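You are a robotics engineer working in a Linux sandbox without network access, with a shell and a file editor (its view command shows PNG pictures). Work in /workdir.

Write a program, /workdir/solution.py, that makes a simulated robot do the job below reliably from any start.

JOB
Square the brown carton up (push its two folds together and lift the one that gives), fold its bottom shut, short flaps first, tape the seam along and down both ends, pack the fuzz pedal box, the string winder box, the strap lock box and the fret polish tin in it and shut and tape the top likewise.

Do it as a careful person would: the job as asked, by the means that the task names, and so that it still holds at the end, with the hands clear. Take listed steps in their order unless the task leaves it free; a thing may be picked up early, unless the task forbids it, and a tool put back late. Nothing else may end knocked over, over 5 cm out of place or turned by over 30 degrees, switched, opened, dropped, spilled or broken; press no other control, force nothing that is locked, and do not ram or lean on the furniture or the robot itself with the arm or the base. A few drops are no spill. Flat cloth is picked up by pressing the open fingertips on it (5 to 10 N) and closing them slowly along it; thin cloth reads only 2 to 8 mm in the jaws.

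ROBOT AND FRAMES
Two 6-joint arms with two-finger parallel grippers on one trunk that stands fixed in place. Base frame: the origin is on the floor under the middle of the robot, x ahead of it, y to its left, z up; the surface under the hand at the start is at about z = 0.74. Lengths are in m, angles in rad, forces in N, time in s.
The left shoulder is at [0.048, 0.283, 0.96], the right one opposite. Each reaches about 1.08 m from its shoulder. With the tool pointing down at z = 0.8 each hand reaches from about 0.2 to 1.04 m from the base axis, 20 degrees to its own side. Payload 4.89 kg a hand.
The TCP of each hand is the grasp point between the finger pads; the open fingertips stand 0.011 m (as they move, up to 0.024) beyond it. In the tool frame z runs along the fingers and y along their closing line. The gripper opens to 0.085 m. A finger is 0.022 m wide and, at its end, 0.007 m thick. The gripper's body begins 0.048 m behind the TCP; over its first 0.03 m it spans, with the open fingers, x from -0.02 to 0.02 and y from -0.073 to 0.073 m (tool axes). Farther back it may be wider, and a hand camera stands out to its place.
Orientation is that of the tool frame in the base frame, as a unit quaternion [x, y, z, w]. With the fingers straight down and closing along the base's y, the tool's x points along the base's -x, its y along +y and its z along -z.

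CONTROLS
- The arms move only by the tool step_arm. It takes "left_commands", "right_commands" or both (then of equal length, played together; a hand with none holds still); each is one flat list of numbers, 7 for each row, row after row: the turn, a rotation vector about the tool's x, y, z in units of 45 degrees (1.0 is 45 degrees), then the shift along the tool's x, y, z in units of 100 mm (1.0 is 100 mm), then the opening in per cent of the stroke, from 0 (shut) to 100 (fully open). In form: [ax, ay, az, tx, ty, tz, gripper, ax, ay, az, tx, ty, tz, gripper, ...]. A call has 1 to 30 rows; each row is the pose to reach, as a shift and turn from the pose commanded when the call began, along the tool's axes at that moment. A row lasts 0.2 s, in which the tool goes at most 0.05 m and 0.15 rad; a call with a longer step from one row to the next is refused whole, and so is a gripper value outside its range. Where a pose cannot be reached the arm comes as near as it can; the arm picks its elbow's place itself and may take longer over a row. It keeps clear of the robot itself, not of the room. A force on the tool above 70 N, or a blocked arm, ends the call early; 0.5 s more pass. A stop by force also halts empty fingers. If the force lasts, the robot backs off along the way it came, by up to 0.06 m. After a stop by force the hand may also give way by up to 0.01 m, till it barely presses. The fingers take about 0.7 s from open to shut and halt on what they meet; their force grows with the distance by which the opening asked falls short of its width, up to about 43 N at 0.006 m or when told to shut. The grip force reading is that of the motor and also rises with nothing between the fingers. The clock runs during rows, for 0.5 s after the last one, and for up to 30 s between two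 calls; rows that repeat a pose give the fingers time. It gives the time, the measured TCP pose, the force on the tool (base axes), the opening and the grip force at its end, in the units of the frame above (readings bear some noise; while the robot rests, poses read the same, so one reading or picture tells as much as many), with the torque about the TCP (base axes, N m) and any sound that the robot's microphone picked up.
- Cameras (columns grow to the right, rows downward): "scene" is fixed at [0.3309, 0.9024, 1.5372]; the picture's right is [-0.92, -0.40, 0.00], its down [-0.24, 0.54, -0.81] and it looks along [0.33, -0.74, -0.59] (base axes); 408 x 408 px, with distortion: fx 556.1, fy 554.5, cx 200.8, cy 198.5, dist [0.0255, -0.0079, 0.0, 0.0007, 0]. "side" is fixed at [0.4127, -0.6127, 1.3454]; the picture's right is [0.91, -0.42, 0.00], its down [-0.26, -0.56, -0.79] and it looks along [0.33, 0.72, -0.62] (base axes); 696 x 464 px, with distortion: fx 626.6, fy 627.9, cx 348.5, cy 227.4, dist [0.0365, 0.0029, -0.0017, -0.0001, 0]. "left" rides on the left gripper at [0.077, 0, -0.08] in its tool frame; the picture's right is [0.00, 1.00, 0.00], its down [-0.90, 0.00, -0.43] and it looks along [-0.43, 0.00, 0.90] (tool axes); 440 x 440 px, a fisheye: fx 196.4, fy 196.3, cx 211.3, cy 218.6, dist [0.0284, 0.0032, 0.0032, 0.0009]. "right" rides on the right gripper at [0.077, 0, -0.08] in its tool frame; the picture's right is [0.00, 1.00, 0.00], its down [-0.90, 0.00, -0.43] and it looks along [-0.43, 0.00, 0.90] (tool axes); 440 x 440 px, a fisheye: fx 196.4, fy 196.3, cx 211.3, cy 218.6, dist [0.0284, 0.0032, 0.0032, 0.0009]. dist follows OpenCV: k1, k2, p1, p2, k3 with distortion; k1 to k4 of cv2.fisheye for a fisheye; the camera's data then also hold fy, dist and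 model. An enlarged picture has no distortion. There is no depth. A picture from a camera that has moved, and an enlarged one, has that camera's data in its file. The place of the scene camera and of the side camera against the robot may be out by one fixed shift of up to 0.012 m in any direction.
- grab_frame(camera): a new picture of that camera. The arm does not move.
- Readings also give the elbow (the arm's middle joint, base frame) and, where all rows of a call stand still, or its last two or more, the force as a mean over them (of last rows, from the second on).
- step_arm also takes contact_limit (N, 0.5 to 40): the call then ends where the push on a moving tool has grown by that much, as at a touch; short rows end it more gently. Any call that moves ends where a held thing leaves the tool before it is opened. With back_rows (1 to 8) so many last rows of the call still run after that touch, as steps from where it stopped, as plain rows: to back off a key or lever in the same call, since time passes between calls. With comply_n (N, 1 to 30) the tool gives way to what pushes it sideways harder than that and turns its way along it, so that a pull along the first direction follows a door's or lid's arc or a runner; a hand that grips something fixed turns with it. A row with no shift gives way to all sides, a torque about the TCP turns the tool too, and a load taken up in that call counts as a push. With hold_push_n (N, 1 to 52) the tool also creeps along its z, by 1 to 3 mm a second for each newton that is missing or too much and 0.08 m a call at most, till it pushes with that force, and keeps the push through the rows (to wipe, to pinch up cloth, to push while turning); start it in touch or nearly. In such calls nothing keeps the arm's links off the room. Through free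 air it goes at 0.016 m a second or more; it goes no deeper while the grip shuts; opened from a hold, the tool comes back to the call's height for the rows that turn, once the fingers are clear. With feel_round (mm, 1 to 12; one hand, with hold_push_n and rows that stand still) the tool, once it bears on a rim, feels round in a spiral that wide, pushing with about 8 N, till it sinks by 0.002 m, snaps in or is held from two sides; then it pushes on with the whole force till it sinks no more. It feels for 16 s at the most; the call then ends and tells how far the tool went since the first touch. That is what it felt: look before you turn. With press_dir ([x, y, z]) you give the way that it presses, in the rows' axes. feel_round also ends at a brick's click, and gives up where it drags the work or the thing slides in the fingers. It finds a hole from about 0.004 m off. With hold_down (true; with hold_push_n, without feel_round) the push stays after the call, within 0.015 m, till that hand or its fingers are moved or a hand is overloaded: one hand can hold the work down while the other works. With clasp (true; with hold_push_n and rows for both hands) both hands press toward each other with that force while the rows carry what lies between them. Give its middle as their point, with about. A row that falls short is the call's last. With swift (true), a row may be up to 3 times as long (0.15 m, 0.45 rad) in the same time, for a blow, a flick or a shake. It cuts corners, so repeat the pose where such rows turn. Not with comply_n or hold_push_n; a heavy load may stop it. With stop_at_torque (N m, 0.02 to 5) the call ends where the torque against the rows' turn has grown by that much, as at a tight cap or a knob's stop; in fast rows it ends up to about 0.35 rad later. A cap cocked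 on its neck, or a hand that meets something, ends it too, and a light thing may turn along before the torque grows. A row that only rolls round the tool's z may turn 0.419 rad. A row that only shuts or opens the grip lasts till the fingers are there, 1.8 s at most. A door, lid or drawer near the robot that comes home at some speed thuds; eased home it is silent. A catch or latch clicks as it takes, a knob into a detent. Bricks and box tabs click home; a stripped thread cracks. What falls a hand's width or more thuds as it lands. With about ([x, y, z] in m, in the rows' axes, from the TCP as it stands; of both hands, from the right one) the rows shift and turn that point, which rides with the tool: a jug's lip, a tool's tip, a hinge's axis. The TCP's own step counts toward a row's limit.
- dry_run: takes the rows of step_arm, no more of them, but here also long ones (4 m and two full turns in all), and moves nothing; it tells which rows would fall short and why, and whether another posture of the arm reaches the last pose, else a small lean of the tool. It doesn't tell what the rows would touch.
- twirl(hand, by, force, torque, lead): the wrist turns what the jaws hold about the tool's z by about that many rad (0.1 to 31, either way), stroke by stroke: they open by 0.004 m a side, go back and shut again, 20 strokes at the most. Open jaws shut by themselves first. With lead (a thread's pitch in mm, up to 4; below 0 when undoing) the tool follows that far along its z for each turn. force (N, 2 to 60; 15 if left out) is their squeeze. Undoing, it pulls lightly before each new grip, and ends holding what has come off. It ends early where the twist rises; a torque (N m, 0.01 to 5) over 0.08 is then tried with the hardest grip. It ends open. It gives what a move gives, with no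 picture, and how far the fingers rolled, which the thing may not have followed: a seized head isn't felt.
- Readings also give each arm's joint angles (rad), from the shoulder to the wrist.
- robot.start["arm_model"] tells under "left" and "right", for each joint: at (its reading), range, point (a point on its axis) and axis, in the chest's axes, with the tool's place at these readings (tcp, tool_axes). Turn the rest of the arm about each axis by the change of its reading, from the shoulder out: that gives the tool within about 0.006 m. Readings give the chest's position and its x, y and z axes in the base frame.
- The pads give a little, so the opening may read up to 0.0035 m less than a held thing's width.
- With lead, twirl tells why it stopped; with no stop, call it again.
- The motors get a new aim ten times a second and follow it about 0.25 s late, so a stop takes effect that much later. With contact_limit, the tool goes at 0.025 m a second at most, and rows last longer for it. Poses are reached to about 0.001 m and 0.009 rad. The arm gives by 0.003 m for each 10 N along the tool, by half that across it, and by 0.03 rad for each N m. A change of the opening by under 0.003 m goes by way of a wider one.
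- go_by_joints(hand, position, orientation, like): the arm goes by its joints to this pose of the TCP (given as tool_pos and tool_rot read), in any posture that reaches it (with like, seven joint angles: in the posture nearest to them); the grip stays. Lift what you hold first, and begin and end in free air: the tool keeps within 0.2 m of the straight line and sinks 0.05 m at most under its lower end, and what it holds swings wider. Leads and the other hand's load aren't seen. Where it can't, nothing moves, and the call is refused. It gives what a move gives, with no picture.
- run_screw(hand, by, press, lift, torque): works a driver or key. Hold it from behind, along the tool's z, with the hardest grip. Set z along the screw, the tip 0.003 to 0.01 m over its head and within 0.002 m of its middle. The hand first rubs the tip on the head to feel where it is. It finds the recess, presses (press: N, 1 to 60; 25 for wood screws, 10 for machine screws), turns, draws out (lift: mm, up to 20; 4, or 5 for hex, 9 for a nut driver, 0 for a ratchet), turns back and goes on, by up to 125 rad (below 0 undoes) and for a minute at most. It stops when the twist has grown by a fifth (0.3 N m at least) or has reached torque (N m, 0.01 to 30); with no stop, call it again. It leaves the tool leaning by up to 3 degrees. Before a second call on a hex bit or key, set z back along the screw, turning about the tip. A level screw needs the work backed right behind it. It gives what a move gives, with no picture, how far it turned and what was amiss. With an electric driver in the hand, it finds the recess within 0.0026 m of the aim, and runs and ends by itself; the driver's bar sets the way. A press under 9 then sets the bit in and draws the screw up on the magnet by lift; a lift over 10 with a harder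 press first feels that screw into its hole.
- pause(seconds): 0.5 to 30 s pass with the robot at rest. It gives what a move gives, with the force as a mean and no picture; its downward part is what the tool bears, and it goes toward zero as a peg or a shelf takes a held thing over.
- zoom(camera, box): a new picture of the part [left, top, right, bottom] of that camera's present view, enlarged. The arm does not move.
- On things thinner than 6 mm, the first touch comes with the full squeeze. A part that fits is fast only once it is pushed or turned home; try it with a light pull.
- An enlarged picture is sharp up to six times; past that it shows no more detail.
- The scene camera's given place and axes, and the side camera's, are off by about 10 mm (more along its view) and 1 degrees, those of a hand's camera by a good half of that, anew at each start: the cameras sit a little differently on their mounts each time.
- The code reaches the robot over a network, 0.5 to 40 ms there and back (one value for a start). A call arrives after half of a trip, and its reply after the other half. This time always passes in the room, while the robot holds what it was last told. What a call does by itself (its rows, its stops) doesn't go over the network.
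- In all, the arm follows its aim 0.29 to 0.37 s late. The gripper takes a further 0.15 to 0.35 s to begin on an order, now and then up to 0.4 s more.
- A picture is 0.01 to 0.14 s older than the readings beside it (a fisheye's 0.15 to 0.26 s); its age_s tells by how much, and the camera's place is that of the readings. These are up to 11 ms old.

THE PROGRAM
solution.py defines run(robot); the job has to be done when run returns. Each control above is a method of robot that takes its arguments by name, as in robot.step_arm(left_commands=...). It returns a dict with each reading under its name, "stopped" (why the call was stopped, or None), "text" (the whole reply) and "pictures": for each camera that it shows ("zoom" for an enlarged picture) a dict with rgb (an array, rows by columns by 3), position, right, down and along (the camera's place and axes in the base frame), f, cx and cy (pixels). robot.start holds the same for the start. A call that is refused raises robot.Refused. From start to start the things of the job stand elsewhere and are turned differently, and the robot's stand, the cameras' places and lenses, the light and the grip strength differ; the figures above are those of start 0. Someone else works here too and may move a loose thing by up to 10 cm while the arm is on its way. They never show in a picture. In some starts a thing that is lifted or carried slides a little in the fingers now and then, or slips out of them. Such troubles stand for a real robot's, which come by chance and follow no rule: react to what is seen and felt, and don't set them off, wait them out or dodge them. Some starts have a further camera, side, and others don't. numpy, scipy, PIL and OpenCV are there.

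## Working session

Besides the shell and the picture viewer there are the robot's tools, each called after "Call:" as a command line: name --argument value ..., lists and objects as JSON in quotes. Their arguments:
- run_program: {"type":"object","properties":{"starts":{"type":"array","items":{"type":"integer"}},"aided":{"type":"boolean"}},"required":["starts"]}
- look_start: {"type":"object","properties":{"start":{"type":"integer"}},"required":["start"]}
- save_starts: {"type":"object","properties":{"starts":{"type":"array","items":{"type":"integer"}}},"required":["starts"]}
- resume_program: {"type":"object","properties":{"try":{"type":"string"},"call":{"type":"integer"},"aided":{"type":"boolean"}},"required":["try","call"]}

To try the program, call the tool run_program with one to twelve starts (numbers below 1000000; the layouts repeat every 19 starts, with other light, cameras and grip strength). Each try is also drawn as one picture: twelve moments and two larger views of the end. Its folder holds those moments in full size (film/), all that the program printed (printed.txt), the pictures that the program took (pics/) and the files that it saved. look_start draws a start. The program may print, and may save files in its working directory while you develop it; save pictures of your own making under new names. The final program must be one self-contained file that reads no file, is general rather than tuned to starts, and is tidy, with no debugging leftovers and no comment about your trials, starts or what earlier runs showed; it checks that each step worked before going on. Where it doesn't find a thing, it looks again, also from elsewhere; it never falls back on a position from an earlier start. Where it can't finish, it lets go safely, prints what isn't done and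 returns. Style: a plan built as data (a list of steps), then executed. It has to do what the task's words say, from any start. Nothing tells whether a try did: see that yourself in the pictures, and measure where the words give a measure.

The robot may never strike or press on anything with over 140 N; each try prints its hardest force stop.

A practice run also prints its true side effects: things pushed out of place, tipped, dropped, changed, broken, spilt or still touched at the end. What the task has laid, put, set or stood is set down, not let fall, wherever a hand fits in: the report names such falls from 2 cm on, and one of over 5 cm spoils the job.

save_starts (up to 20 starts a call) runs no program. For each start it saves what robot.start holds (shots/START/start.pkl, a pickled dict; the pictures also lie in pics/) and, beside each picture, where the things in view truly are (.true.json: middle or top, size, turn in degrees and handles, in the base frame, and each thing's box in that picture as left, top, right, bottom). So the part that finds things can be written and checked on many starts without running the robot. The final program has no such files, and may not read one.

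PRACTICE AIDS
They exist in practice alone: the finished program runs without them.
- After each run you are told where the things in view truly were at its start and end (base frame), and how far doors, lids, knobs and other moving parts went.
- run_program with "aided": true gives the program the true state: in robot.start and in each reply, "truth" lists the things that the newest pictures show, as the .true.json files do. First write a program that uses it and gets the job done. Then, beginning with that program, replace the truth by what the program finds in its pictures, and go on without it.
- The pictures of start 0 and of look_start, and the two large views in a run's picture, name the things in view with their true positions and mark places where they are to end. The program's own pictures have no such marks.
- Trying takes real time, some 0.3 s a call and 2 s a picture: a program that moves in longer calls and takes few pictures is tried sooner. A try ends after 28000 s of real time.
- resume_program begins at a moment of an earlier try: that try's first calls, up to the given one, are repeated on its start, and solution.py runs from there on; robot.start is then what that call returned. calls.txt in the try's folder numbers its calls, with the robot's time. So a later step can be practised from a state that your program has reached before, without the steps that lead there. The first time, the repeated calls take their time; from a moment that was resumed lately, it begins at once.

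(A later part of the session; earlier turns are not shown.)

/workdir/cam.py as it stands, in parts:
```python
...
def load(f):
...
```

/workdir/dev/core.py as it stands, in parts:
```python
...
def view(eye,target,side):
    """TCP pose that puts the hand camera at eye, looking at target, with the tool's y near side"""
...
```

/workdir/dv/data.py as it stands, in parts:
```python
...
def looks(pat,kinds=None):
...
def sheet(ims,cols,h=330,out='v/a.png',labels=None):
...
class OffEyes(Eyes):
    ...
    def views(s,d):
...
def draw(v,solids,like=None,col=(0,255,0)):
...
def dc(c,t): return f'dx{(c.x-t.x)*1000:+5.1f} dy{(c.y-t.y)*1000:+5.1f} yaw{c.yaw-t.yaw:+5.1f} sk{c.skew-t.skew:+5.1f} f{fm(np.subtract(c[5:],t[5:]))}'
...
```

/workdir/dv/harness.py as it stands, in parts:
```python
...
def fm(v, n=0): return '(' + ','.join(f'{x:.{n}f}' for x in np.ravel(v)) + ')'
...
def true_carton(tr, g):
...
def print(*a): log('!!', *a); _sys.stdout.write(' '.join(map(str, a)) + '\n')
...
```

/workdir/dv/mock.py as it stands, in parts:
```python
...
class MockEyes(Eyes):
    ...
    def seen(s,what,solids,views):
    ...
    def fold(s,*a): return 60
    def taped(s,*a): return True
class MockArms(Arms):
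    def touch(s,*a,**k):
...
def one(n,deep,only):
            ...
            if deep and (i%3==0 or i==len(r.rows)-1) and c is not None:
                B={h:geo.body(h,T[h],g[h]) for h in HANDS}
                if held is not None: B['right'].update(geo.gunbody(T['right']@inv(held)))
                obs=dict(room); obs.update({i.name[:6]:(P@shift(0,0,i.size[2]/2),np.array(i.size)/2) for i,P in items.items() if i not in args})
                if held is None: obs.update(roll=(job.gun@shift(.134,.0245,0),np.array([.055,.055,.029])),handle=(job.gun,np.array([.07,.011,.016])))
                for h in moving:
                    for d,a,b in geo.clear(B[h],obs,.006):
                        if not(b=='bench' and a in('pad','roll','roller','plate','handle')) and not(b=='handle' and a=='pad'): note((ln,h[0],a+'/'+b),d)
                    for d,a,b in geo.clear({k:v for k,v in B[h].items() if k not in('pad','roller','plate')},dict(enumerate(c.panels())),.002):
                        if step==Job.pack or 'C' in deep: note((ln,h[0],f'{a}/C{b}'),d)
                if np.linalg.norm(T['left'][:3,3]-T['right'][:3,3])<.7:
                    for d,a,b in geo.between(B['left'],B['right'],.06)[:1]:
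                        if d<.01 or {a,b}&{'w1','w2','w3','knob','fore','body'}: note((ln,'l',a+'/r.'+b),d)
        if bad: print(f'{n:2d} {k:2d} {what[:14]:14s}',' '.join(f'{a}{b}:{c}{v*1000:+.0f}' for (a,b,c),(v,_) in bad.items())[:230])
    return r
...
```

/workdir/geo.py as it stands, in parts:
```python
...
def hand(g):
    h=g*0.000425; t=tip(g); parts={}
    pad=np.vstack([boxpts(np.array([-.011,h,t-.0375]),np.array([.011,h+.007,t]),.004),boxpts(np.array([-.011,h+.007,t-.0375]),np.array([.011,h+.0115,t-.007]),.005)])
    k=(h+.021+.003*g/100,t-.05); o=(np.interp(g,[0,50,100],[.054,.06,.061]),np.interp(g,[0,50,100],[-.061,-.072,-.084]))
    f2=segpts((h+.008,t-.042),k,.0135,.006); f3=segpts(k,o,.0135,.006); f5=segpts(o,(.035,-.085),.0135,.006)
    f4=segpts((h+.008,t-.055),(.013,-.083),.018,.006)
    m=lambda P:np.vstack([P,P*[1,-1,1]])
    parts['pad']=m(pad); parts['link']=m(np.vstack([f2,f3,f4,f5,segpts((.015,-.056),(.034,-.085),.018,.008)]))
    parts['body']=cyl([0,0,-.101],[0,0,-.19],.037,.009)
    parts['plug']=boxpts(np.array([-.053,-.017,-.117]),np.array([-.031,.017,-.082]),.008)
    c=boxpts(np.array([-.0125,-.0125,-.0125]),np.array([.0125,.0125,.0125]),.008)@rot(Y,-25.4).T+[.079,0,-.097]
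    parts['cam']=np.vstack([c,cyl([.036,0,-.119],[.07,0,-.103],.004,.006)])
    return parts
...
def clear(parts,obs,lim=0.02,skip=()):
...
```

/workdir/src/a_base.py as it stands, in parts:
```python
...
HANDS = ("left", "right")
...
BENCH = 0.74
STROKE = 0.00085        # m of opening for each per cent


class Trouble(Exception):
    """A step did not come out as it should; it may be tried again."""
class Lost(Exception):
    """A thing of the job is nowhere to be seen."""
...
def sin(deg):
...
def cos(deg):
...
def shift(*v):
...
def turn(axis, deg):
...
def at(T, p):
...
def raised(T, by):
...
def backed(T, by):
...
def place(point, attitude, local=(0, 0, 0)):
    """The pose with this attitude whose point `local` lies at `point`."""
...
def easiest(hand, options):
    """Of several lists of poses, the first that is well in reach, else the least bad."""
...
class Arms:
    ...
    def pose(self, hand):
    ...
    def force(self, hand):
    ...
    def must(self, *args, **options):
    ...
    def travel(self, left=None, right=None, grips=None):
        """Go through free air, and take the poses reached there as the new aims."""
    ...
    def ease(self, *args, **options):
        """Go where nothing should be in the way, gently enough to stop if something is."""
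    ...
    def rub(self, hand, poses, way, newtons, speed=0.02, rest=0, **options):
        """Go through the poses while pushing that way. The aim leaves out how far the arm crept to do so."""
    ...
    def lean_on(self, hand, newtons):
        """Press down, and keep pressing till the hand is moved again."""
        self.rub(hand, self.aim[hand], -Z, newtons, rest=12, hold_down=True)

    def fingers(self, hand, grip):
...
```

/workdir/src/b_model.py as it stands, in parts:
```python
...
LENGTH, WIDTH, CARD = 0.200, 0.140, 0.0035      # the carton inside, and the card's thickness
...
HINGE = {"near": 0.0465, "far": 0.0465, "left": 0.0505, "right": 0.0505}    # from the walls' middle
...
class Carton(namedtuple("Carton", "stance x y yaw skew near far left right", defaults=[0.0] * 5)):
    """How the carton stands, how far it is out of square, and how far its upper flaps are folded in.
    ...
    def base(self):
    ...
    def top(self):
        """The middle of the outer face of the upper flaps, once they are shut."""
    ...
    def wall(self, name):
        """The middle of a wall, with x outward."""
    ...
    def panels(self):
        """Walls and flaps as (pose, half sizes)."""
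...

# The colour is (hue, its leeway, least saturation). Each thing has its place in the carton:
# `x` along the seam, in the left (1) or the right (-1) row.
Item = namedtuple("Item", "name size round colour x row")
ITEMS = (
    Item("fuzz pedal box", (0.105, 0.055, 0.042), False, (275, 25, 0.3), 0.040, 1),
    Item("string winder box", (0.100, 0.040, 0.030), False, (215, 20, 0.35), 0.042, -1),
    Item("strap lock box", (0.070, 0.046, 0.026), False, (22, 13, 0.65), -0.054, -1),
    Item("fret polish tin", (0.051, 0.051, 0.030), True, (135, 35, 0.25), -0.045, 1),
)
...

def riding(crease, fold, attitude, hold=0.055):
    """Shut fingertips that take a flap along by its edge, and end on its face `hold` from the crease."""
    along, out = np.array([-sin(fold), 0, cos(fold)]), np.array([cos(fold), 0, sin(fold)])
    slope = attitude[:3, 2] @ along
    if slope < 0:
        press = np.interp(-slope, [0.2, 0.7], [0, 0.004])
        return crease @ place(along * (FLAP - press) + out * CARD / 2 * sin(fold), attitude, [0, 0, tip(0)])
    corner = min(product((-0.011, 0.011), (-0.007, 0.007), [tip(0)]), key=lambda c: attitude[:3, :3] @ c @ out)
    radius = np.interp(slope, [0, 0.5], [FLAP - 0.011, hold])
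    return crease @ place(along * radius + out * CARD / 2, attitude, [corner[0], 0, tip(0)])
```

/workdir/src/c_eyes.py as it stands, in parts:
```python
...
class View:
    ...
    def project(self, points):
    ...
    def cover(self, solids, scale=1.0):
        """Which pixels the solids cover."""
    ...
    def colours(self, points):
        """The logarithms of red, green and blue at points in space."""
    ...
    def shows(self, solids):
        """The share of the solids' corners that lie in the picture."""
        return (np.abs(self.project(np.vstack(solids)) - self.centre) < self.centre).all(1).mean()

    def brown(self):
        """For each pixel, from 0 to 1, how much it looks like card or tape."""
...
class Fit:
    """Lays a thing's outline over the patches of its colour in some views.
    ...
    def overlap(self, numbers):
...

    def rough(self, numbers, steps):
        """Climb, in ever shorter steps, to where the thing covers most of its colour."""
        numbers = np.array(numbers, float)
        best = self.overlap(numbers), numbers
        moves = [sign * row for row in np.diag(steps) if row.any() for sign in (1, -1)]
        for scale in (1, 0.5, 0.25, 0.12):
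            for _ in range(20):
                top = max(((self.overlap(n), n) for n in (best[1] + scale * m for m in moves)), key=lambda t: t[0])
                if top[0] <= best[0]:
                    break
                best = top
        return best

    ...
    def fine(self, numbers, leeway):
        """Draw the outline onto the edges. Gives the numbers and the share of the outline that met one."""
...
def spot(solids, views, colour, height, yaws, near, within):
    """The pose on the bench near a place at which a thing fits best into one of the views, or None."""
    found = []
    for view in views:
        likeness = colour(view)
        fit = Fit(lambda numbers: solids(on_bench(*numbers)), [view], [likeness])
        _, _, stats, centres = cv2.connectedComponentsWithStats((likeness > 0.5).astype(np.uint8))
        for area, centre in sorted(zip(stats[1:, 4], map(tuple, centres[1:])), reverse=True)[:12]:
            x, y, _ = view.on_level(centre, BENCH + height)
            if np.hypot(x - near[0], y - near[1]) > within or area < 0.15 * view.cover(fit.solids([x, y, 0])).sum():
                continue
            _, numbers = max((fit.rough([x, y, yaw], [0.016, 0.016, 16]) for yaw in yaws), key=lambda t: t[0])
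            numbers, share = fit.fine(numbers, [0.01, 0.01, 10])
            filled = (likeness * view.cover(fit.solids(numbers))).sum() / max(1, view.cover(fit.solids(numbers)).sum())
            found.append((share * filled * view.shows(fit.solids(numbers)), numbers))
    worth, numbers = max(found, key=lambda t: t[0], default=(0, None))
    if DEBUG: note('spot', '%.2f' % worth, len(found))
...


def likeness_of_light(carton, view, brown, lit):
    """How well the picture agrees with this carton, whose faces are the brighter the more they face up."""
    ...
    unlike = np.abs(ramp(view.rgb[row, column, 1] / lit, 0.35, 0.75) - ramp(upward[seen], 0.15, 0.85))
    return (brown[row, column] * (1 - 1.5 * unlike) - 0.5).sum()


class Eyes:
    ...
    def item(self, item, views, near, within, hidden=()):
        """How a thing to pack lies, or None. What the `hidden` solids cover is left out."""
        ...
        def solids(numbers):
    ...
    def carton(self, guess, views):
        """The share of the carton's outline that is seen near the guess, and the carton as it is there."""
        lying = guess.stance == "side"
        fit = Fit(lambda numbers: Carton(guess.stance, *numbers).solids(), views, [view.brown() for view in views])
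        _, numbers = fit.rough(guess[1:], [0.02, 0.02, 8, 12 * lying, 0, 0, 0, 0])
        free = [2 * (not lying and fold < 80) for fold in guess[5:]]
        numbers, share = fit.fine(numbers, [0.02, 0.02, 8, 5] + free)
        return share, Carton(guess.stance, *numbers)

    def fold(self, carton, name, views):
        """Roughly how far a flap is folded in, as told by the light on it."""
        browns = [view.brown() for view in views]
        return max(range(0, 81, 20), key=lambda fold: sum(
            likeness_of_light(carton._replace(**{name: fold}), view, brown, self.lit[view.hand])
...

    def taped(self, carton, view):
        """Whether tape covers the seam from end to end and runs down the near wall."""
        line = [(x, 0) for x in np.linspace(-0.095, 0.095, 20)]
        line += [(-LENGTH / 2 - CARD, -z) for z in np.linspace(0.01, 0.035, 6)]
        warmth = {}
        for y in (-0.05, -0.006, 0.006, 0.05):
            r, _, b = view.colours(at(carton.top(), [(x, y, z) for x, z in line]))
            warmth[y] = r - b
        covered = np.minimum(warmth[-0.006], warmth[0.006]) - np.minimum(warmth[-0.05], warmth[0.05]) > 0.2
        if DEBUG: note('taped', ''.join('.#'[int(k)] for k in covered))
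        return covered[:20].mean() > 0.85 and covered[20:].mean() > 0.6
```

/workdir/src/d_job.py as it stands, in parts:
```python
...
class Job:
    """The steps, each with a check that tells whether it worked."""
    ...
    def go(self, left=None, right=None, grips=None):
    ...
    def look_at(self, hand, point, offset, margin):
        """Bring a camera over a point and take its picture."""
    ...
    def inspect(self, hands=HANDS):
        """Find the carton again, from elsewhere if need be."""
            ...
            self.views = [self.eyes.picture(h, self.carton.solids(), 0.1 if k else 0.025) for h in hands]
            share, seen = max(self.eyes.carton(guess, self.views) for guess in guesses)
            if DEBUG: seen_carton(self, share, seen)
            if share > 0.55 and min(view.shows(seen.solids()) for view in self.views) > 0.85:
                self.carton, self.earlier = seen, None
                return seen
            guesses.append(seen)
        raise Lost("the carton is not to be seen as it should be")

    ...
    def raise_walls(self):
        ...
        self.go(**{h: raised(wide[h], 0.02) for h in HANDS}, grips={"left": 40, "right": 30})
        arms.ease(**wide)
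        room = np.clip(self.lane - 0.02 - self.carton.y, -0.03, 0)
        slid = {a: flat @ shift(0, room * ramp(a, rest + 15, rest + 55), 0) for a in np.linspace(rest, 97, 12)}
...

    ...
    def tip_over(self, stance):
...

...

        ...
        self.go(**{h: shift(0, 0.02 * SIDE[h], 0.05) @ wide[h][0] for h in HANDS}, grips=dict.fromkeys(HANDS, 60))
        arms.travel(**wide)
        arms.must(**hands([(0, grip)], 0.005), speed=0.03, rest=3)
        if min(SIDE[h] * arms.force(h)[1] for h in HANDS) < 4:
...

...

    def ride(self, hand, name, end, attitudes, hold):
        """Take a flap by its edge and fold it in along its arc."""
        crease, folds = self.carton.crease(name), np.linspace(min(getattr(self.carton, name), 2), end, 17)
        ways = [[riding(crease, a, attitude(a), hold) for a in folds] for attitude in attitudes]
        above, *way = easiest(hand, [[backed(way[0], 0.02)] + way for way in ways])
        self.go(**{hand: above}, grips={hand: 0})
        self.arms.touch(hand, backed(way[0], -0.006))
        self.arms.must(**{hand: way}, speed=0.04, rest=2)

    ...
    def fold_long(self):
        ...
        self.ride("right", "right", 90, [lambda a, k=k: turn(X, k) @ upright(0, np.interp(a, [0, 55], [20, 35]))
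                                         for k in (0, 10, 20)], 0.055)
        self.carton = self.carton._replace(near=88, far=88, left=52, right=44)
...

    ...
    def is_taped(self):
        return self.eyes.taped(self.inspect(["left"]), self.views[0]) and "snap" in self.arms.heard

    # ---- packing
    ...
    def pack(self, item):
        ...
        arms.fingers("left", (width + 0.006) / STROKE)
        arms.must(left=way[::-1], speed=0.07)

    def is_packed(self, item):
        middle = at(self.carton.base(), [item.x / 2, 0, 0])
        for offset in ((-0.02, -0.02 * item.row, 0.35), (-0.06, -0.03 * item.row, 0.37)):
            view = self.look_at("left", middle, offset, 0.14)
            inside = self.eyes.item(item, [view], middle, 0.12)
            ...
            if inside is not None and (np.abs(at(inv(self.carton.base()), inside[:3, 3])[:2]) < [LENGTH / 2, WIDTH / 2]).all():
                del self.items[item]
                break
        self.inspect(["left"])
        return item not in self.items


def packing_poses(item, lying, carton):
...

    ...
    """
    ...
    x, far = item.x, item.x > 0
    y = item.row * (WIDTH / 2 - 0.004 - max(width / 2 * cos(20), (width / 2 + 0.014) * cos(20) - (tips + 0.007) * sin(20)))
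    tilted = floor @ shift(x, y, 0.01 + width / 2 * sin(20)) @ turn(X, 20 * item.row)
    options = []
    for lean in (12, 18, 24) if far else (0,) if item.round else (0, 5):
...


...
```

View /workdir/v/a.png

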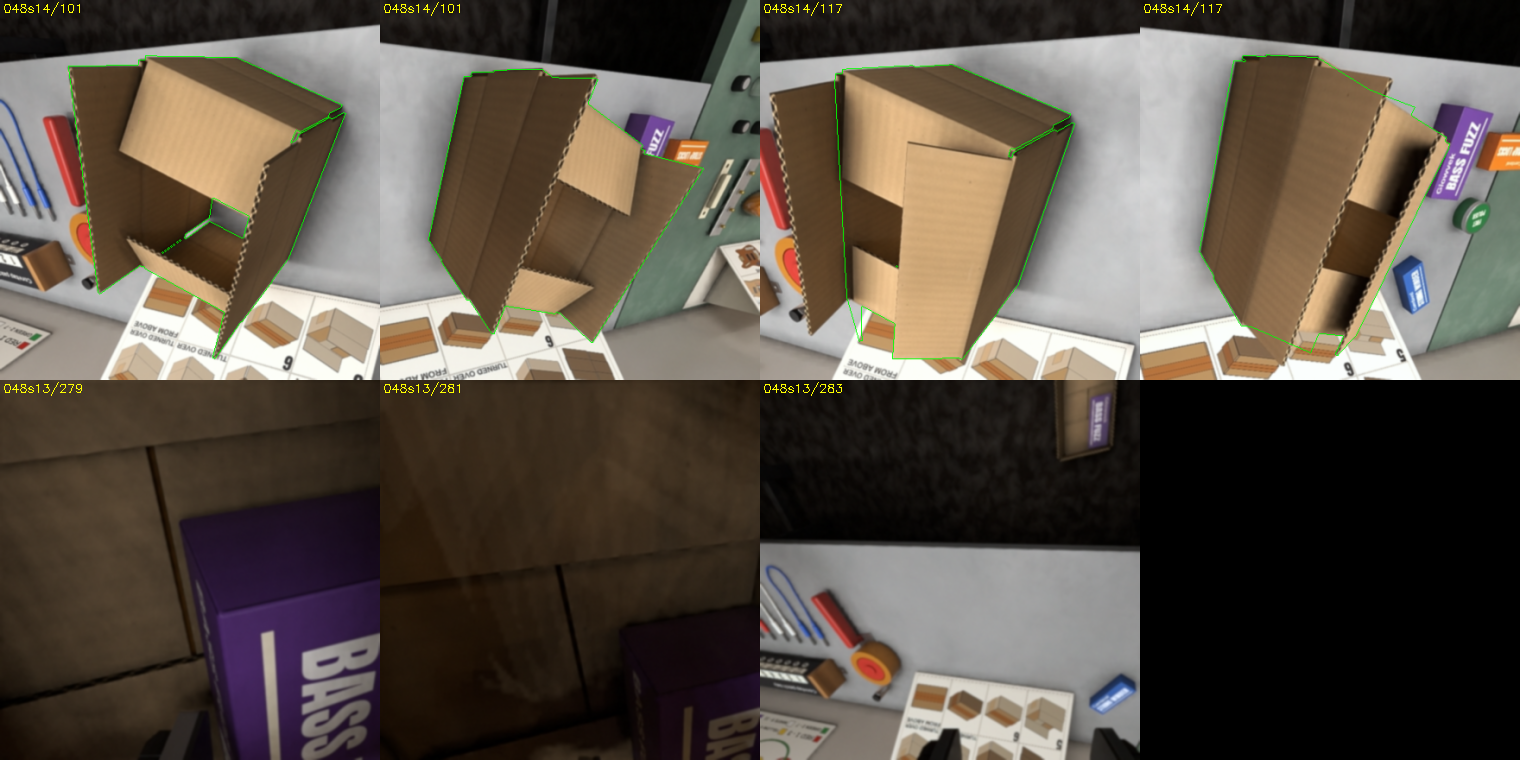

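```bash
cd /workdir && python3 - <<'E'
exec(open('/workdir/dv/data.py').read())
ims=[];lb=[]
for d in looks('048_start1[34]',['carton']):
    e=OffEyes(d); V=e.views(d); c=Carton(*d['seen']); S=c.solids()
    fill=[(v.brown()*v.cover(S)).sum()/max(1,v.cover(S).sum()) for v in V]
    print(d['id'],c.stance,[(round(v.f),float(round(v.shows(S),2))) for v in V],fm(fill,2))
    if min(v.shows(S) for v in V)<.86 and len(ims)<8: ims+=[draw(v,S) for v in V]
sheet(ims,4,300)
E
```

```text
048s13/037 side [(235, 1.0), (246, 0.8)] (0.98,0.98)
048s13/040 side [(137, 1.0), (138, 1.0)] (0.95,0.95)
048s13/048 side [(229, 1.0), (282, 0.88)] (0.98,0.99)
048s13/060 side [(313, 1.0), (318, 0.73)] (0.98,0.98)
048s13/063 side [(261, 1.0), (260, 1.0)] (0.96,0.96)
048s13/074 flaps [(350, 1.0), (352, 0.83)] (0.94,0.94)
048s13/077 flaps [(294, 1.0), (293, 1.0)] (0.91,0.93)
048s13/086 flaps [(363, 1.0), (358, 0.88)] (0.95,0.96)
048s13/095 flaps [(365, 1.0), (359, 0.88)] (0.95,0.96)
048s13/104 flaps [(363, 1.0), (341, 0.88)] (0.96,0.97)
048s13/120 flaps [(410, 1.0), (403, 0.97)] (0.95,0.96)
048s13/156 flaps [(431, 1.0)] (0.97)
048s13/186 flaps [(431, 1.0)] (0.96)
048s13/216 flaps [(431, 1.0)] (0.96)
048s13/231 end [(380, 1.0), (380, 0.79)] (0.98,0.97)
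048s13/234 end [(293, 1.0), (299, 1.0)] (0.94,0.95)
048s13/247 bottom [(383, 1.0), (384, 0.83)] (0.97,0.97)
048s13/250 bottom [(296, 1.0), (298, 1.0)] (0.94,0.95)
048s13/262 bottom [(382, 1.0), (384, 0.83)] (0.97,0.97)
048s13/265 bottom [(299, 1.0), (302, 1.0)] (0.95,0.95)
048s13/281 bottom [(382, 0.85)] (0.99)
048s13/283 bottom [(299, 1.0)] (0.20)
048s13/285 bottom [(331, 1.0)] (0.63)
048s14/031 side [(234, 1.0), (245, 0.78)] (0.96,0.97)
048s14/034 side [(138, 1.0), (136, 1.0)] (0.94,0.94)
048s14/042 side [(159, 1.0), (282, 0.84)] (0.95,0.97)
048s14/045 side [(138, 1.0), (140, 1.0)] (0.93,0.93)
048s14/057 side [(314, 1.0), (316, 0.71)] (0.96,0.96)
048s14/060 side [(258, 1.0), (258, 1.0)] (0.94,0.94)
048s14/071 flaps [(347, 1.0), (348, 0.83)] (0.94,0.93)
048s14/074 flaps [(294, 1.0), (293, 1.0)] (0.91,0.90)
048s14/083 flaps [(363, 1.0), (344, 0.88)] (0.94,0.96)
048s14/092 flaps [(368, 1.0), (356, 0.88)] (0.94,0.96)
048s14/101 flaps [(368, 1.0), (341, 0.88)] (0.96,0.96)
048s14/117 flaps [(419, 1.0), (406, 0.91)] (0.96,0.95)
048s14/158 flaps [(428, 1.0)] (0.97)
048s14/160 flaps [(313, 1.0)] (0.95)
048s14/185 flaps [(428, 1.0)] (0.98)
048s14/187 flaps [(307, 1.0)] (0.94)
048s14/189 flaps [(429, 1.0)] (0.97)
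```

View /workdir/v/a.png

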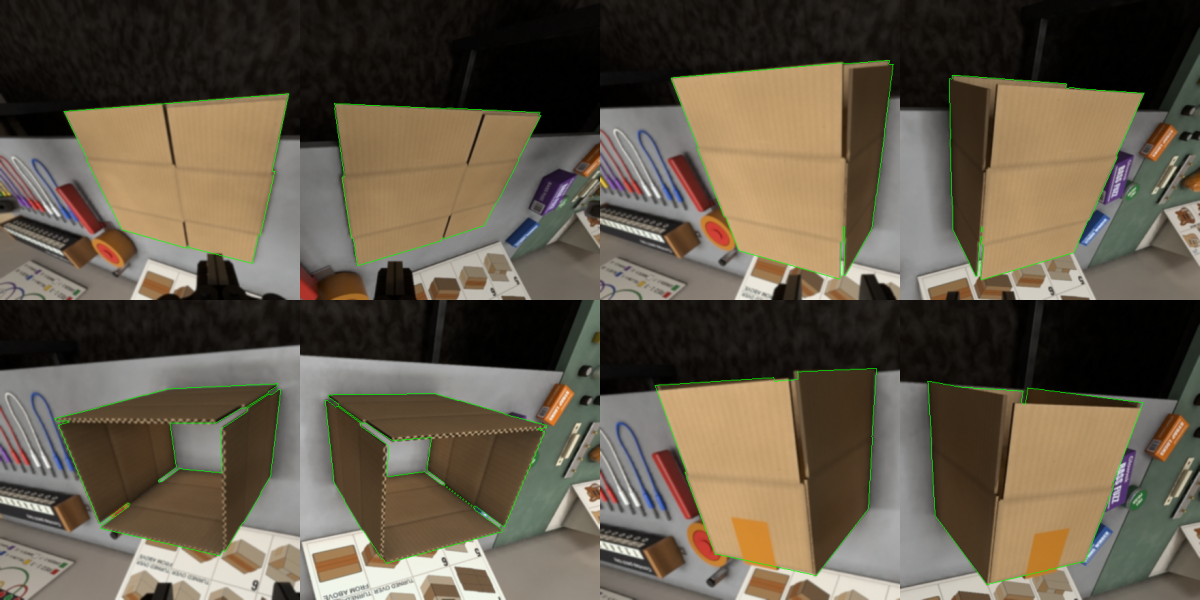

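```bash
cd /workdir && sed -n '/== 11 /,/== 13 /p' runs/048_start13/log.txt | cut -c1-170 | grep -E 'tape:3(9|63|59|80)|heard|taped|SEEN|settle|!!|>>' | head -60; python3 - <<'E'
exec(open('/workdir/dv/data.py').read())
ims=[];lb=[]
for d in looks('048_start13',['carton','peek']):
    if d['id'][-3:] in('156','186','216') or d['kind']=='peek':
        e=OffEyes(d); ims+=[np.clip(v.rgb,0,255).astype(np.uint8) for v in e.views(d)]
sheet(ims,4,380)
E
```

```text
[129] tape:359 l(786,-205,934) F(1.8,-0.8,20.3) g59
[132] tape:363 r(936,-259,1072) F(1.1,-1.1,-3.4) g22
    >> touch
      settle (-0.9,-0.0,-0.0)
    >> heard: rip, rip
    >> heard: rip
    >> heard: rip
    >> heard: rip, rip
      settle (0.0,0.0,2.6)
    >> stopped in row 4 (left hand): the held thing left the tool; the commanded pose is now the measured one
[144] tape:380 l(863,-160,938) F(-2.1,0.5,20.4) g0
    >> heard: rip, rip, rip
    >> heard: rip, rip, rip
    >> heard: rip
    >> heard: rip, rip
[150] tape:390 r(612,-146,1022) F(-2.8,1.2,-4.6) g22
[151] tape:390 r(623,-150,1030) F(-2.6,1.3,-4.1) g22
[152] tape:390 r(632,-153,1036) F(-3.0,0.8,-4.7) g22
    >> heard: snap
[153] tape:393 r(618,-149,1168) F(0.3,-0.6,-4.3) g22
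[154] tape:394 l(864,-140,972) F(-0.1,0.0,0.2) g0 r(618,-299,1168) F(-0.1,0.0,-4.5) g22
   SEEN 0.79 flaps 842,-224 y-18.8 s0.1 f(90,90,90,90)  err(+0.7,-0.8) y-0.2 s+0.1 true f(90,90,90,90) rms0.5 tilt90 
      taped .######################...
[159] tape:359 l(783,-204,934) F(-0.8,0.9,20.2) g60
[162] tape:363 r(934,-257,1070) F(0.9,-0.9,-3.6) g22
    >> touch
      settle (-2.0,-0.0,-0.0)
    >> heard: rip, rip, rip
    >> heard: rip
    >> heard: rip
    >> heard: rip, rip
      settle (0.0,0.0,3.1)
    >> stopped in row 4 (left hand): the held thing left the tool; the commanded pose is now the measured one
[174] tape:380 l(862,-159,938) F(-1.8,1.5,20.5) g0
    >> heard: rip, rip, rip
    >> heard: rip, rip, rip
    >> heard: rip
    >> heard: rip, rip
[180] tape:390 r(610,-146,1022) F(-2.2,0.8,-4.2) g22
[181] tape:390 r(621,-151,1032) F(-2.6,1.1,-3.6) g22
[182] tape:390 r(630,-153,1038) F(-5.4,1.6,-2.8) g22
    >> heard: snap
[183] tape:393 r(615,-149,1169) F(0.9,0.3,-3.7) g22
[184] tape:394 l(861,-138,972) F(0.1,0.2,-0.1) g0 r(615,-298,1168) F(-0.2,-0.3,-4.2) g22
   SEEN 0.78 flaps 841,-219 y-19.0 s0.1 f(90,90,90,90)  err(+0.8,-0.6) y-0.3 s-0.2 true f(90,90,90,90) rms0.4 tilt90 
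      taped ..#####################...
[189] tape:359 l(782,-200,935) F(-0.9,0.5,19.8) g59
[192] tape:363 r(934,-253,1070) F(0.5,-0.9,-4.2) g22
    >> touch
      settle (-1.3,-0.0,-0.0)
    >> heard: rip, rip
    >> heard: rip
    >> heard: rip
    >> heard: rip, rip
      settle (0.0,0.0,3.7)
    >> stopped in row 4 (left hand): the held thing left the tool; the commanded pose is now the measured one
[204] tape:380 l(861,-155,938) F(-2.1,0.6,20.2) g0
    >> heard: rip, rip, rip
    >> heard: rip, rip, rip
    >> heard: rip
```

View /workdir/v/a.png

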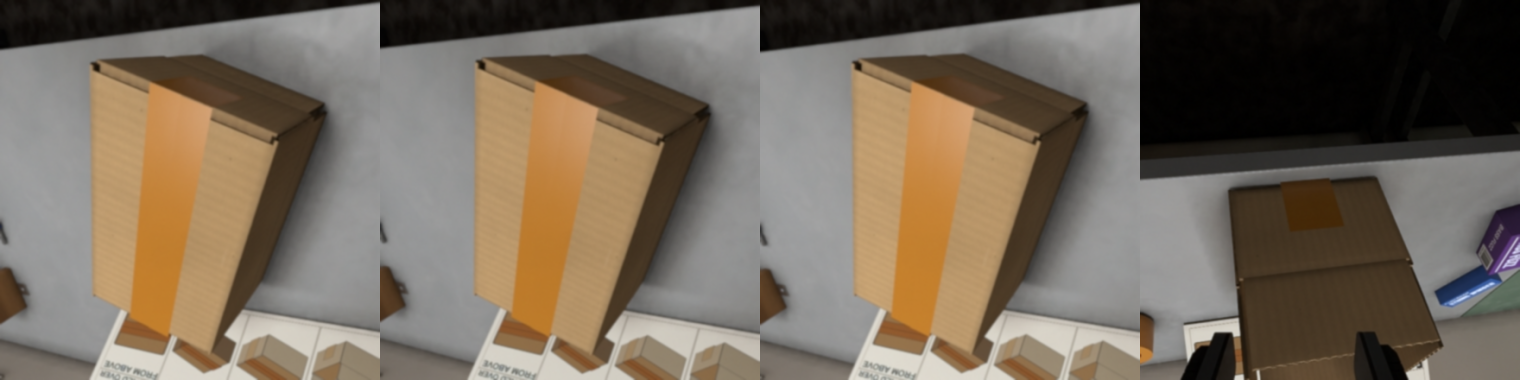

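```bash
cd /workdir && cat > dv/x5.py <<'E'
exec(open('/workdir/dv/data.py').read())
line = [(x, 0) for x in np.linspace(-0.095, 0.095, 10)]+[(-LENGTH / 2 - CARD, -z) for z in np.linspace(0.01, 0.035, 4)]
def feat(c,v):
    C={y:v.colours(at(c.top(),[(x,y,z) for x,z in line])) for y in(-.045,-.012,.012,.045)}
    D=[C[s*.012]-C[s*.045] for s in(1,-1)]
    return np.minimum(*[np.linalg.norm(d,axis=0) for d in D]),np.minimum(*[d[0]-d[1] for d in D]),np.minimum(*[d[0]-d[2] for d in D])
for d in looks('04[68]*',['carton']):
    c=Carton(*d.get('seen',d['guess'])); t=true_carton(d['truth'],c)
    if c.stance in('flaps','bottom') and c.left>80 or d['id'][-3:] in ('101','104'):
        e=OffEyes(d)
        if '046' in d['run']: CAL=pickle.load(open('dv/cal.pkl','rb')); e.error,e.white=CAL.get(d['run']) or CAL['032_start0']
        for v in e.views(d):
            f=feat(t,v); print(d['id'],v.hand[0],fm(t[7:]),'d',fm(f[0]*100),'rg',fm(f[1]*100))
E
python3 dv/x5.py | cut -c1-170
```

```text
046s7/101 l (53,44) d (51,1,2,3,1,2,9,2,1,2,2,2,7,8) rg (-2,-22,-13,-14,-5,-0,-21,-10,-7,-2,1,0,0,-1)
046s7/101 r (53,44) d (0,6,3,3,6,1,6,2,1,1,3,1,3,2) rg (-2,-8,-22,-34,-21,-22,-18,-17,-15,-1,0,0,-0,-0)
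048s13/104 l (-1,-1) d (2,4,4,2,31,24,28,8,2,8,9,3,1,3) rg (-1,-1,-0,-1,-2,-1,-11,-1,-2,1,1,-0,-1,-0)
048s13/104 r (-1,-1) d (7,6,0,8,7,7,6,28,2,7,15,14,3,4) rg (-8,-8,-8,2,1,3,3,-6,-8,-9,-11,-5,-0,-1)
048s13/156 l (90,90) d (14,18,40,62,69,78,85,86,85,86,18,14,21,16) rg (9,11,16,19,20,21,21,22,22,21,12,10,7,7)
048s13/186 l (90,90) d (17,16,39,61,69,80,83,86,84,87,14,16,22,18) rg (8,11,16,19,20,21,21,22,22,22,11,9,6,5)
048s13/216 l (90,90) d (16,17,41,61,69,79,84,85,85,85,20,13,18,21) rg (9,12,16,19,20,21,21,22,22,22,12,11,8,7)
048s14/101 l (-1,-1) d (4,4,3,2,14,37,8,11,3,10,5,2,2,2) rg (-0,0,-0,0,-1,0,-3,-1,0,-2,-0,-2,0,-1)
048s14/101 r (-1,-1) d (6,6,1,6,8,4,4,10,1,5,157,5,2,1) rg (-8,-8,-8,0,-1,-0,2,-9,-9,-9,-19,-5,0,1)
048s14/158 l (50,9) d (30,48,5,0,3,1,7,3,3,1,2,1,8,4) rg (-2,-1,-1,-1,0,-0,-4,-1,-1,-3,-0,0,0,-1)
048s14/160 l (50,9) d (28,2,29,14,10,14,39,38,17,14,2,2,4,6) rg (-3,-1,-1,-0,2,1,-3,-1,-1,-7,-1,1,-1,-1)
048s14/185 l (53,9) d (23,4,1,1,1,1,3,7,4,2,3,4,2,1) rg (-2,-1,-1,-10,-0,-0,-1,-1,-1,-1,-0,1,-1,-1)
048s14/187 l (53,9) d (25,4,7,7,4,8,5,5,9,10,4,2,4,2) rg (-2,-0,-1,-11,-15,-0,-2,-0,-1,-6,-1,1,0,0)
048s14/189 l (53,9) d (31,2,3,2,2,4,3,5,4,3,1,2,6,4) rg (-2,-1,-1,-8,-0,-0,-2,-2,-2,-1,-1,0,-2,-0)
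```

```bash
cd /workdir && cat > dv/x6.py <<'E'
exec(open('/workdir/dv/data.py').read())
CAL=pickle.load(open('dv/cal.pkl','rb'))
for d in looks('04[68]*',['carton']):
    c=Carton(*d.get('seen',d['guess']))
    if c.stance not in('flaps','bottom') or len(d['views'])<2 or c.far<30 or c.near<30: continue
    t=true_carton(d['truth'],c); e=OffEyes(d)
    if '046' in d['run']: e.error,e.white=CAL.get(d['run']) or CAL['032_start0']
    V=e.views(d); B=[v.brown() for v in V]
    if not e.lit: continue
    out=''
    for name in HANDS:
        fit=Fit(lambda f:t._replace(**{name:f}).solids(),V,B); F=range(0,61,10)
        o=np.array([fit.overlap(f) for f in F]); l=np.array([sum(likeness_of_light(t._replace(**{name:f}),v,b,e.lit[v.hand]) for v,b in zip(V,B)) for f in F])
        out+=f' | {getattr(t,name):.0f} o{fm(o-o.max())} l{fm(l-l.max())}'
    print(d['id'],out)
E
python3 dv/x6.py | cut -c1-220
```

```text
048s13/104  | -1 o(0,-55,-160,-233,-301,-322,-311) l(0,-111,-185,-285,-343,-367,-427) | -1 o(0,-101,-262,-406,-475,-477,-469) l(0,-159,-456,-741,-911,-1131,-1266)
048s13/120  | 51 o(-579,-484,-371,-254,-112,-10,0) l(-1019,-1172,-1058,-811,-481,-113,0) | 44 o(-379,-266,-172,-77,0,-7,-17) l(-1573,-1629,-1307,-898,-452,-110,0)
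048s14/101  | -1 o(0,-34,-126,-231,-317,-344,-337) l(0,-84,-162,-232,-287,-300,-351) | -1 o(0,-105,-257,-396,-470,-466,-450) l(0,-144,-374,-659,-842,-1056,-1195)
048s14/117  | 53 o(-594,-480,-372,-254,-99,-9,0) l(-1139,-1270,-1131,-864,-523,-146,0) | 9 o(-111,0,-150,-337,-505,-521,-511) l(-497,-522,-324,-134,0,-117,-309)
```

```bash
cd /workdir && python3 - <<'E'
s=open('src/c_eyes.py').read()
s=s.replace("(1 - 1.5 * unlike)","(1 - 0.35 * unlike)")
s=s.replace("""        return (np.abs(self.project(np.vstack(solids)) - self.centre) < self.centre).all(1).mean()
""","""        pixels = self.project(np.vstack(solids))
        return ((pixels > 0) & (pixels < self.rgb.shape[1::-1])).all(1).mean()
""")
s=s.replace('''        """Roughly how far a flap is folded in, as told by the light on it."""''','''        """Roughly how far a flap is folded in, as told by its outline and the light on it."""''')
s=s.replace("return max(range(0, 81, 20), key","return max(range(0, 81, 10), key")
open('src/c_eyes.py','w').write(s)
E
cat > dv/x6.py <<'E'
exec(open('/workdir/dv/data.py').read())
CAL=pickle.load(open('dv/cal.pkl','rb')); LIT={}; R={}
for d in looks('04[678]*',['carton','calibrate']):
    e=OffEyes(d)
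    if '046' in d['run']:
        if d['run'] not in CAL: continue
        e.error,e.white=CAL[d['run']]
    c=Carton(*d.get('seen',d['guess']))
    if d['kind']=='calibrate':
        V=e.views(d); S=true_carton(d['truth'],c).solids(); LIT[d['run']]={h:np.median(np.concatenate([v.rgb[v.cover(S)>0,1] for v in V if v.hand==h])) for h in HANDS}; continue
    if c.stance not in('flaps','bottom') or len(d['views'])<2 or abs(c.yaw)>40: continue
    t=true_carton(d['truth'],c); e.lit=LIT[d['run']]; V=e.views(d)
    if t is None or 'rms0' not in true_carton.note: continue
    for name in HINGE:
        if name in('near','far') and t.left>30: continue
        R.setdefault((name,int(round(getattr(t,name),-1))),[]).append(e.fold(t,name,V))
for k in sorted(R): print(k,R[k])
E
python3 dv/x6.py | cut -c1-220
```

```text
('far', 0) [0, 10, 0, 0, 0, 0, 0, 0, 0, 0, 0, 0, 0, 0, 0, 0, 0, 0, 0]
('far', 60) [60, 60, 60, 60, 60, 60, 60, 60, 60, 60, 60, 60, 60, 60, 60, 60, 60, 60, 60, 60, 60, 60, 60, 60, 60, 60, 60, 60, 60, 60, 60, 60]
('left', 0) [0, 0, 0, 0, 0, 0, 0, 0, 0, 0, 0, 0, 0, 0, 0, 0, 0, 0, 0, 0, 0, 0, 0, 0, 0, 0, 0, 0, 0, 0, 0, 0, 0, 0, 0, 0, 0, 0, 0, 0, 0, 0, 0, 0, 0, 0, 0, 0, 0, 0, 0]
('left', 50) [60, 60, 60, 60, 60, 60]
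('near', 0) [0, 0, 0, 0, 0, 0, 0, 0, 0, 0, 0, 0, 0, 10, 0, 20, 0, 0, 0, 0, 0, 0, 0, 0, 0, 0, 0, 0, 0, 0, 0, 0, 0, 0, 0, 0, 0, 0, 0, 0, 0, 0, 0]
('near', 60) [60, 60, 60, 60, 60, 60, 60, 60]
('right', 0) [0, 0, 0, 0, 0, 0, 0, 0, 0, 0, 0, 0, 0, 0, 0, 0, 0, 0, 0, 0, 0, 0, 0, 0, 0, 0, 0, 0, 0, 0, 0, 0, 0, 0, 0, 0, 0, 0, 0, 0, 0, 0, 0, 0, 0, 0, 0, 0, 0, 0, 0]
('right', 10) [10]
('right', 40) [60, 60, 60, 60, 60]
```

```bash
cd /workdir && python3 - <<'E'
def sub(f,*pairs):
    s=open(f).read()
    for a,b in pairs:
        assert s.count(a)==1,(s.count(a),a)
        s=s.replace(a,b)
    open(f,'w').write(s)
open('dv/sub.py','w').write('''def sub(f,*pairs):
    s=open('/workdir/'+f).read()
    for a,b in pairs:
        assert s.count(a)==1,(s.count(a),a)
        s=s.replace(a,b)
    open('/workdir/'+f,'w').write(s)
''')
sub('src/c_eyes.py',
('''        _, numbers = fit.rough(guess[1:], [0.02, 0.02, 8, 12 * lying, 0, 0, 0, 0])
        free = [2 * (not lying and fold < 80) for fold in guess[5:]]
        numbers, share = fit.fine(numbers, [0.02, 0.02, 8, 5] + free)
        return share, Carton(guess.stance, *numbers)
''','''        free = np.array([not lying and fold < 80 for fold in guess[5:]])
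        _, numbers = fit.rough(guess[1:], [0.02, 0.02, 8, 12 * lying, 0, 0, *(free[2:] * (np.array(guess[7:]) > 20) * 30)])
        numbers, share = fit.fine(numbers, [0.02, 0.02, 8, 5, *2 * free])
        return share * fit.filled(numbers), Carton(guess.stance, *numbers)
'''),
('''    def rough(self''','''    def filled(self, numbers):
        """The share of the thing that shows its colour, in the view where that is least."""
        covers = [view.cover(self.solids(numbers)) for view in self.views]
        return min((likeness * cover).sum() / max(1, cover.sum()) for likeness, cover in zip(self.maps, covers))

    def rough(self'''),
('''            filled = (likeness * view.cover(fit.solids(numbers))).sum() / max(1, view.cover(fit.solids(numbers)).sum())
            found.append((share * filled * view.shows''','''            found.append((share * fit.filled(numbers) * view.shows'''),
('''"""The share of the carton's outline that is seen near the guess, and the carton as it is there."""''','''"""How well the carton is seen near the guess, from 0 to 1, and the carton as it is there."""'''),
('''        """Whether tape covers the seam from end to end and runs down the near wall."""''','''        """For points along the seam and then down the near wall, whether it is redder there than to either side."""'''),
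('''        warmth = {}
        for y in (-0.05, -0.006, 0.006, 0.05):
            r, _, b = view.colours(at(carton.top(), [(x, y, z) for x, z in line]))
            warmth[y] = r - b
        covered = np.minimum(warmth[-0.006], warmth[0.006]) - np.minimum(warmth[-0.05], warmth[0.05]) > 0.2
''','''        red = {}
        for y in (-0.05, -0.007, 0.007, 0.05):
            r, g, _ = view.colours(at(carton.top(), [(x, y + dy, z) for x, z in line for dy in (-0.002, 0, 0.002)]))
            red[y] = (r - g).reshape(-1, 3).mean(1)
        covered = np.minimum(red[-0.007] - red[-0.05], red[0.007] - red[0.05]) > 0.04
'''),
('''        return covered[:20].mean() > 0.85 and covered[20:].mean() > 0.6
''','''        return covered
'''))
sub('src/b_model.py',
('''def riding(crease, fold, attitude, hold=0.055):
    """Shut fingertips that take a flap along by its edge, and end on its face `hold` from the crease."""''','''def riding(crease, fold, attitude, hold, by_edge):
    """Shut fingertips that take a flap along, and end on its face `hold` from the crease.

    Taking it by its edge presses the carton down, which keeps it from sliding away.
    """'''),
("    if slope < 0:\n","    if by_edge and slope < 0:\n"),
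('''# The colour is (hue, its leeway, least saturation). Each thing has its place in the carton:
# `x` along the seam, in the left (1) or the right (-1) row.
Item = namedtuple("Item", "name size round colour x row")''','''# The colour is (hue, its leeway, least saturation). Each thing has its place in the carton: `x` along
# the seam, and to the left or (below 0) the right by a tilt of the hand, as great as its width allows.
Item = namedtuple("Item", "name size round colour x tilt")'''),
("0.040, 1),","0.040, 12),"),("0.042, -1),","0.042, -19),"),("-0.054, -1),","-0.054, -16),"),("-0.045, 1),","-0.045, 14),"))
sub('src/a_base.py',
('''        self.rub(hand, self.aim[hand], -Z, newtons, rest=12, hold_down=True)
''','''        height = self.aim[hand][2, 3]
        self.rub(hand, self.aim[hand], -Z, newtons, rest=12, hold_down=True)
        if self.pose(hand)[2, 3] < height - 0.018:
            raise Trouble("the %s hand found nothing firm to press on" % hand)
'''))
sub('src/d_job.py',
('''            if share > 0.55 and min(view.shows(seen.solids()) for view in self.views) > 0.85:''','''            near = min(np.hypot(seen.x - guess.x, seen.y - guess.y) for guess in guesses[:2]) < 0.15
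            if share > 0.5 and near and min(view.shows(seen.solids()) for view in self.views) > 0.85:'''),
("            guesses.append(seen)\n",""),
("for guess in guesses[:2])","for guess in guesses)"),
("        arms.travel(**wide)\n","        arms.ease(**wide)\n"),
('''    def ride(self, hand, name, end, attitudes, hold):
        """Take a flap by its edge and fold it in along its arc."""
        crease, folds = self.carton.crease(name), np.linspace(min(getattr(self.carton, name), 2), end, 17)
        ways = [[riding(crease, a, attitude(a), hold) for a in folds] for attitude in attitudes]
        above, *way = easiest(hand, [[backed(way[0], 0.02)] + way for way in ways])
        self.go(**{hand: above}, grips={hand: 0})
        self.arms.touch(hand, backed(way[0], -0.006))
''','''    def ride(self, hand, name, end, attitudes, hold, by_edge=True):
        """Fold a flap in along its arc, taking it by its edge or else from well outside."""
        crease, first = self.carton.crease(name), min(getattr(self.carton, name), 2) if by_edge else -20
        ways = [[riding(crease, a, attitude(a), hold, by_edge) for a in np.linspace(first, end, 17)] for attitude in attitudes]
        above, *way = easiest(hand, [[backed(way[0], 0.02)] + way for way in ways])
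        self.go(**{hand: above}, grips={hand: 0})
        if by_edge:
            self.arms.touch(hand, backed(way[0], -0.006))
'''),
("for k in (0, 10, 20)], 0.055)","for k in (0, 10, 20)], 0.055, by_edge=False)"),
('''        return self.eyes.taped(self.inspect(["left"]), self.views[0]) and "snap" in self.arms.heard
''','''        """Whether tape is seen along the seam and down the near wall; glare may hide it from one place."""
        carton = self.inspect(["left"])
        covered = self.eyes.taped(carton, self.views[0])
        if not covered.all():
            covered |= self.eyes.taped(carton, self.look_at("left", at(carton.top(), [-0.05, 0, 0]), (-0.24, 0.06, 0.2), 0.16))
        return covered[:20].mean() > 0.85 and covered[20:].mean() > 0.6 and "snap" in self.arms.heard
'''),
('''        arms.must(left=way[::-1], speed=0.07)
''','''        self.withdraw(way, item.tilt)

    def withdraw(self, way, tilt):
        """Take the empty hand out of the carton; if that hangs on it, go back and stand the hand up a little."""
        arms, low = self.arms, self.arms.aim["left"]
        for less in (0, 4, 8):
            loose = shift(low[:3, 3]) @ turn(self.carton.base()[:3, 0], -np.sign(tilt) * less) @ shift(-low[:3, 3]) @ low
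            arms.must(left=[low, loose, raised(loose, 0.03)], speed=0.05, rest=5)
            if arms.force("left")[2] > -0.9:
                return arms.must(left=way[1::-1], speed=0.07)
        arms.must(left=low, speed=0.05)
        raise Lost("the left hand does not come free of the carton")
'''),
('''        middle = at(self.carton.base(), [item.x / 2, 0, 0])
        for offset in ((-0.02, -0.02 * item.row, 0.35), (-0.06, -0.03 * item.row, 0.37)):
''','''        middle, row = at(self.inspect(["left"]).base(), [item.x / 2, 0, 0]), np.sign(item.tilt)
        for offset in ((-0.02, -0.02 * row, 0.35), (-0.06, -0.03 * row, 0.37)):
'''),
('''                del self.items[item]
                break
        self.inspect(["left"])
        return item not in self.items
''','''                del self.items[item]
                return True
        return False
'''),
('''    y = item.row * (WIDTH / 2 - 0.004 - max(width / 2 * cos(20), (width / 2 + 0.014) * cos(20) - (tips + 0.007) * sin(20)))
    tilted = floor @ shift(x, y, 0.01 + width / 2 * sin(20)) @ turn(X, 20 * item.row)
''','''    tilted = floor @ shift(x, (tips + KNUCKLES) * sin(item.tilt), 0.01 + width / 2 * abs(sin(item.tilt))) @ turn(X, item.tilt)
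'''))
sub('src/a_base.py',("STROKE = 0.00085        # m of opening for each per cent\n","STROKE = 0.00085        # m of opening for each per cent\nKNUCKLES = 0.11         # m from the fingertips back to where the gripper is widest\n"))
sub('dv/mock.py',("    def taped(s,*a): return True","    def taped(s,*a): return np.arange(26)>0"),
("in B[h].items() if k not in('pad','roller','plate')},dict(enumerate(c.panels())),.002)","in B[h].items() if k not in('roller','plate') and (k!='pad' or step==Job.pack)},dict(enumerate(c.panels())),.004)"))
sub('geo.py',("o=(np.interp(g,[0,50,100],[.054,.06,.061]),np.interp(g,[0,50,100],[-.061,-.072,-.084]))","o=(np.interp(g,[0,50,100],[.057,.063,.064]),np.interp(g,[0,50,100],[-.070,-.081,-.094]))"))
E
cat > dv/x7.py <<'E'
exec(open('/workdir/dv/data.py').read())
for d in looks('048*',['carton']):
    c=d['guess']
    if c.stance not in('flaps','bottom') or c.left<20: continue
    e=OffEyes(d); V=e.views(d); s,k=e.carton(c,V); t=true_carton(d['truth'],k); NOTES.clear(); e.taped(k,V[0]); print(d['id'],'%.2f'%s,dc(k,t),NOTES)
E
python3 dv/x7.py; (timeout 560 python3 dv/mock.py 0,15 D 9,11,16,17,18,19,23,25 > /tmp/m1.txt 2>&1 &  timeout 560 python3 dv/mock.py all > /tmp/m2.txt 2>&1; wait); cat /tmp/m1.txt /tmp/m2.txt | grep -vE 'link/handle'
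```

```text
048s13/120 0.71 dx +0.6 dy +0.2 yaw -0.5 sk -0.2 f(1,1,0,-0) ['taped ..........................']
048s13/156 0.77 dx +0.7 dy -0.8 yaw -0.2 sk +0.1 f(0,0,-0,-0) ['taped ##########################']
048s13/186 0.76 dx +0.8 dy -0.6 yaw -0.3 sk -0.2 f(0,0,-0,-0) ['taped ##########################']
048s13/216 0.75 dx +1.1 dy -0.3 yaw -0.4 sk -0.1 f(0,0,-0,-0) ['taped ##########################']
048s14/117 0.79 dx +0.0 dy +0.6 yaw +1.0 sk -0.0 f(2,-1,-0,1) ['taped ..........................']
048s14/158 0.53 dx +0.7 dy +3.2 yaw +0.4 sk -0.1 f(3,4,40,81) ['taped ..........................']
048s14/160 0.50 dx -4.9 dy -9.0 yaw -7.3 sk -7.0 f(3,4,40,81) ['taped .......#.####.............']
048s14/185 0.39 dx +0.4 dy +0.8 yaw +0.8 sk -0.4 f(3,1,37,81) ['taped ..........................']
048s14/187 0.29 dx +1.3 dy-16.0 yaw +9.2 sk -1.7 f(3,1,37,81) ['taped .........#.#..............']
048s14/189 0.44 dx +0.7 dy +3.2 yaw +0.8 sk -0.3 f(3,1,37,81) ['taped ..........................']
 0 16 pack the fuzz  435l:link/C7+1 435l:link/C10+3 435l:link/C6+3 436l:link/C7+1 436l:link/C6+2 436l:link/C10+3 437l:link/C6-1 437l:link/C7-1 437l:link/C10+2 445l:link/C6-1 445l:link/C7-1 445l:link/C10+2
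 0 17 pack the strin 435l:link/C10+1 435l:link/C9+4 436l:link/C10+1 436l:link/C9+3 437l:link/C9+1 437l:link/C10+1 437l:pad/C9+4 445l:link/C9+1 445l:link/C10+1 445l:pad/C9+4 447l:link/C10+2 447l:link/C7+2
 0 18 pack the strap 435l:link/C10+2 435l:plug/C1+4 435l:link/C9+4 436l:link/C10+2 436l:link/C9+3 436l:plug/C1+4 437l:link/C9+1 437l:link/C10+1 437l:plug/C1+4 445l:link/C9+1 445l:link/C10+1 445l:plug/C1+4
 0 19 pack the fret  435l:link/C7+1 435l:link/C6+3 436l:link/C7+1 436l:link/C6+3 437l:link/C6+0 437l:link/C7+1 437l:link/C10+4 445l:link/C6+0 445l:link/C7+0 445l:link/C10+4
15 16 pack the fuzz  430l:pad/strap +2 435l:link/C7+1 435l:link/C10+3 435l:link/C6+3 436l:link/C7+1 436l:link/C6+2 436l:link/C10+3 437l:link/C6-1 437l:link/C7-1 437l:link/C10+2 445l:link/C6-1 445l:link/C7-1 445l:link/C10+2
15 17 pack the strin 430l:pad/card+3 435l:link/C10+1 435l:link/C9+4 436l:link/C10+1 436l:link/C9+3 437l:link/C9+1 437l:link/C10+1 437l:pad/C9+4 445l:link/C9+1 445l:link/C10+1 445l:pad/C9+4 447l:link/C10+2 447l:link/C7+2
15 18 pack the strap 435l:link/C10+2 435l:link/C9+4 436l:link/C10+2 436l:link/C9+3 437l:link/C9+1 437l:link/C10+1 445l:link/C9+1 445l:link/C10+1
15 19 pack the fret  435l:link/C7+1 435l:link/C6+3 436l:link/C7+1 436l:link/C6+3 437l:link/C6+0 437l:link/C7+1 437l:link/C10+4 445l:link/C6+0 445l:link/C7+0 445l:link/C10+4
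calls 269 pics 60 time 921.7000000000004
calls 267 pics 60 time 915.9000000000003
```

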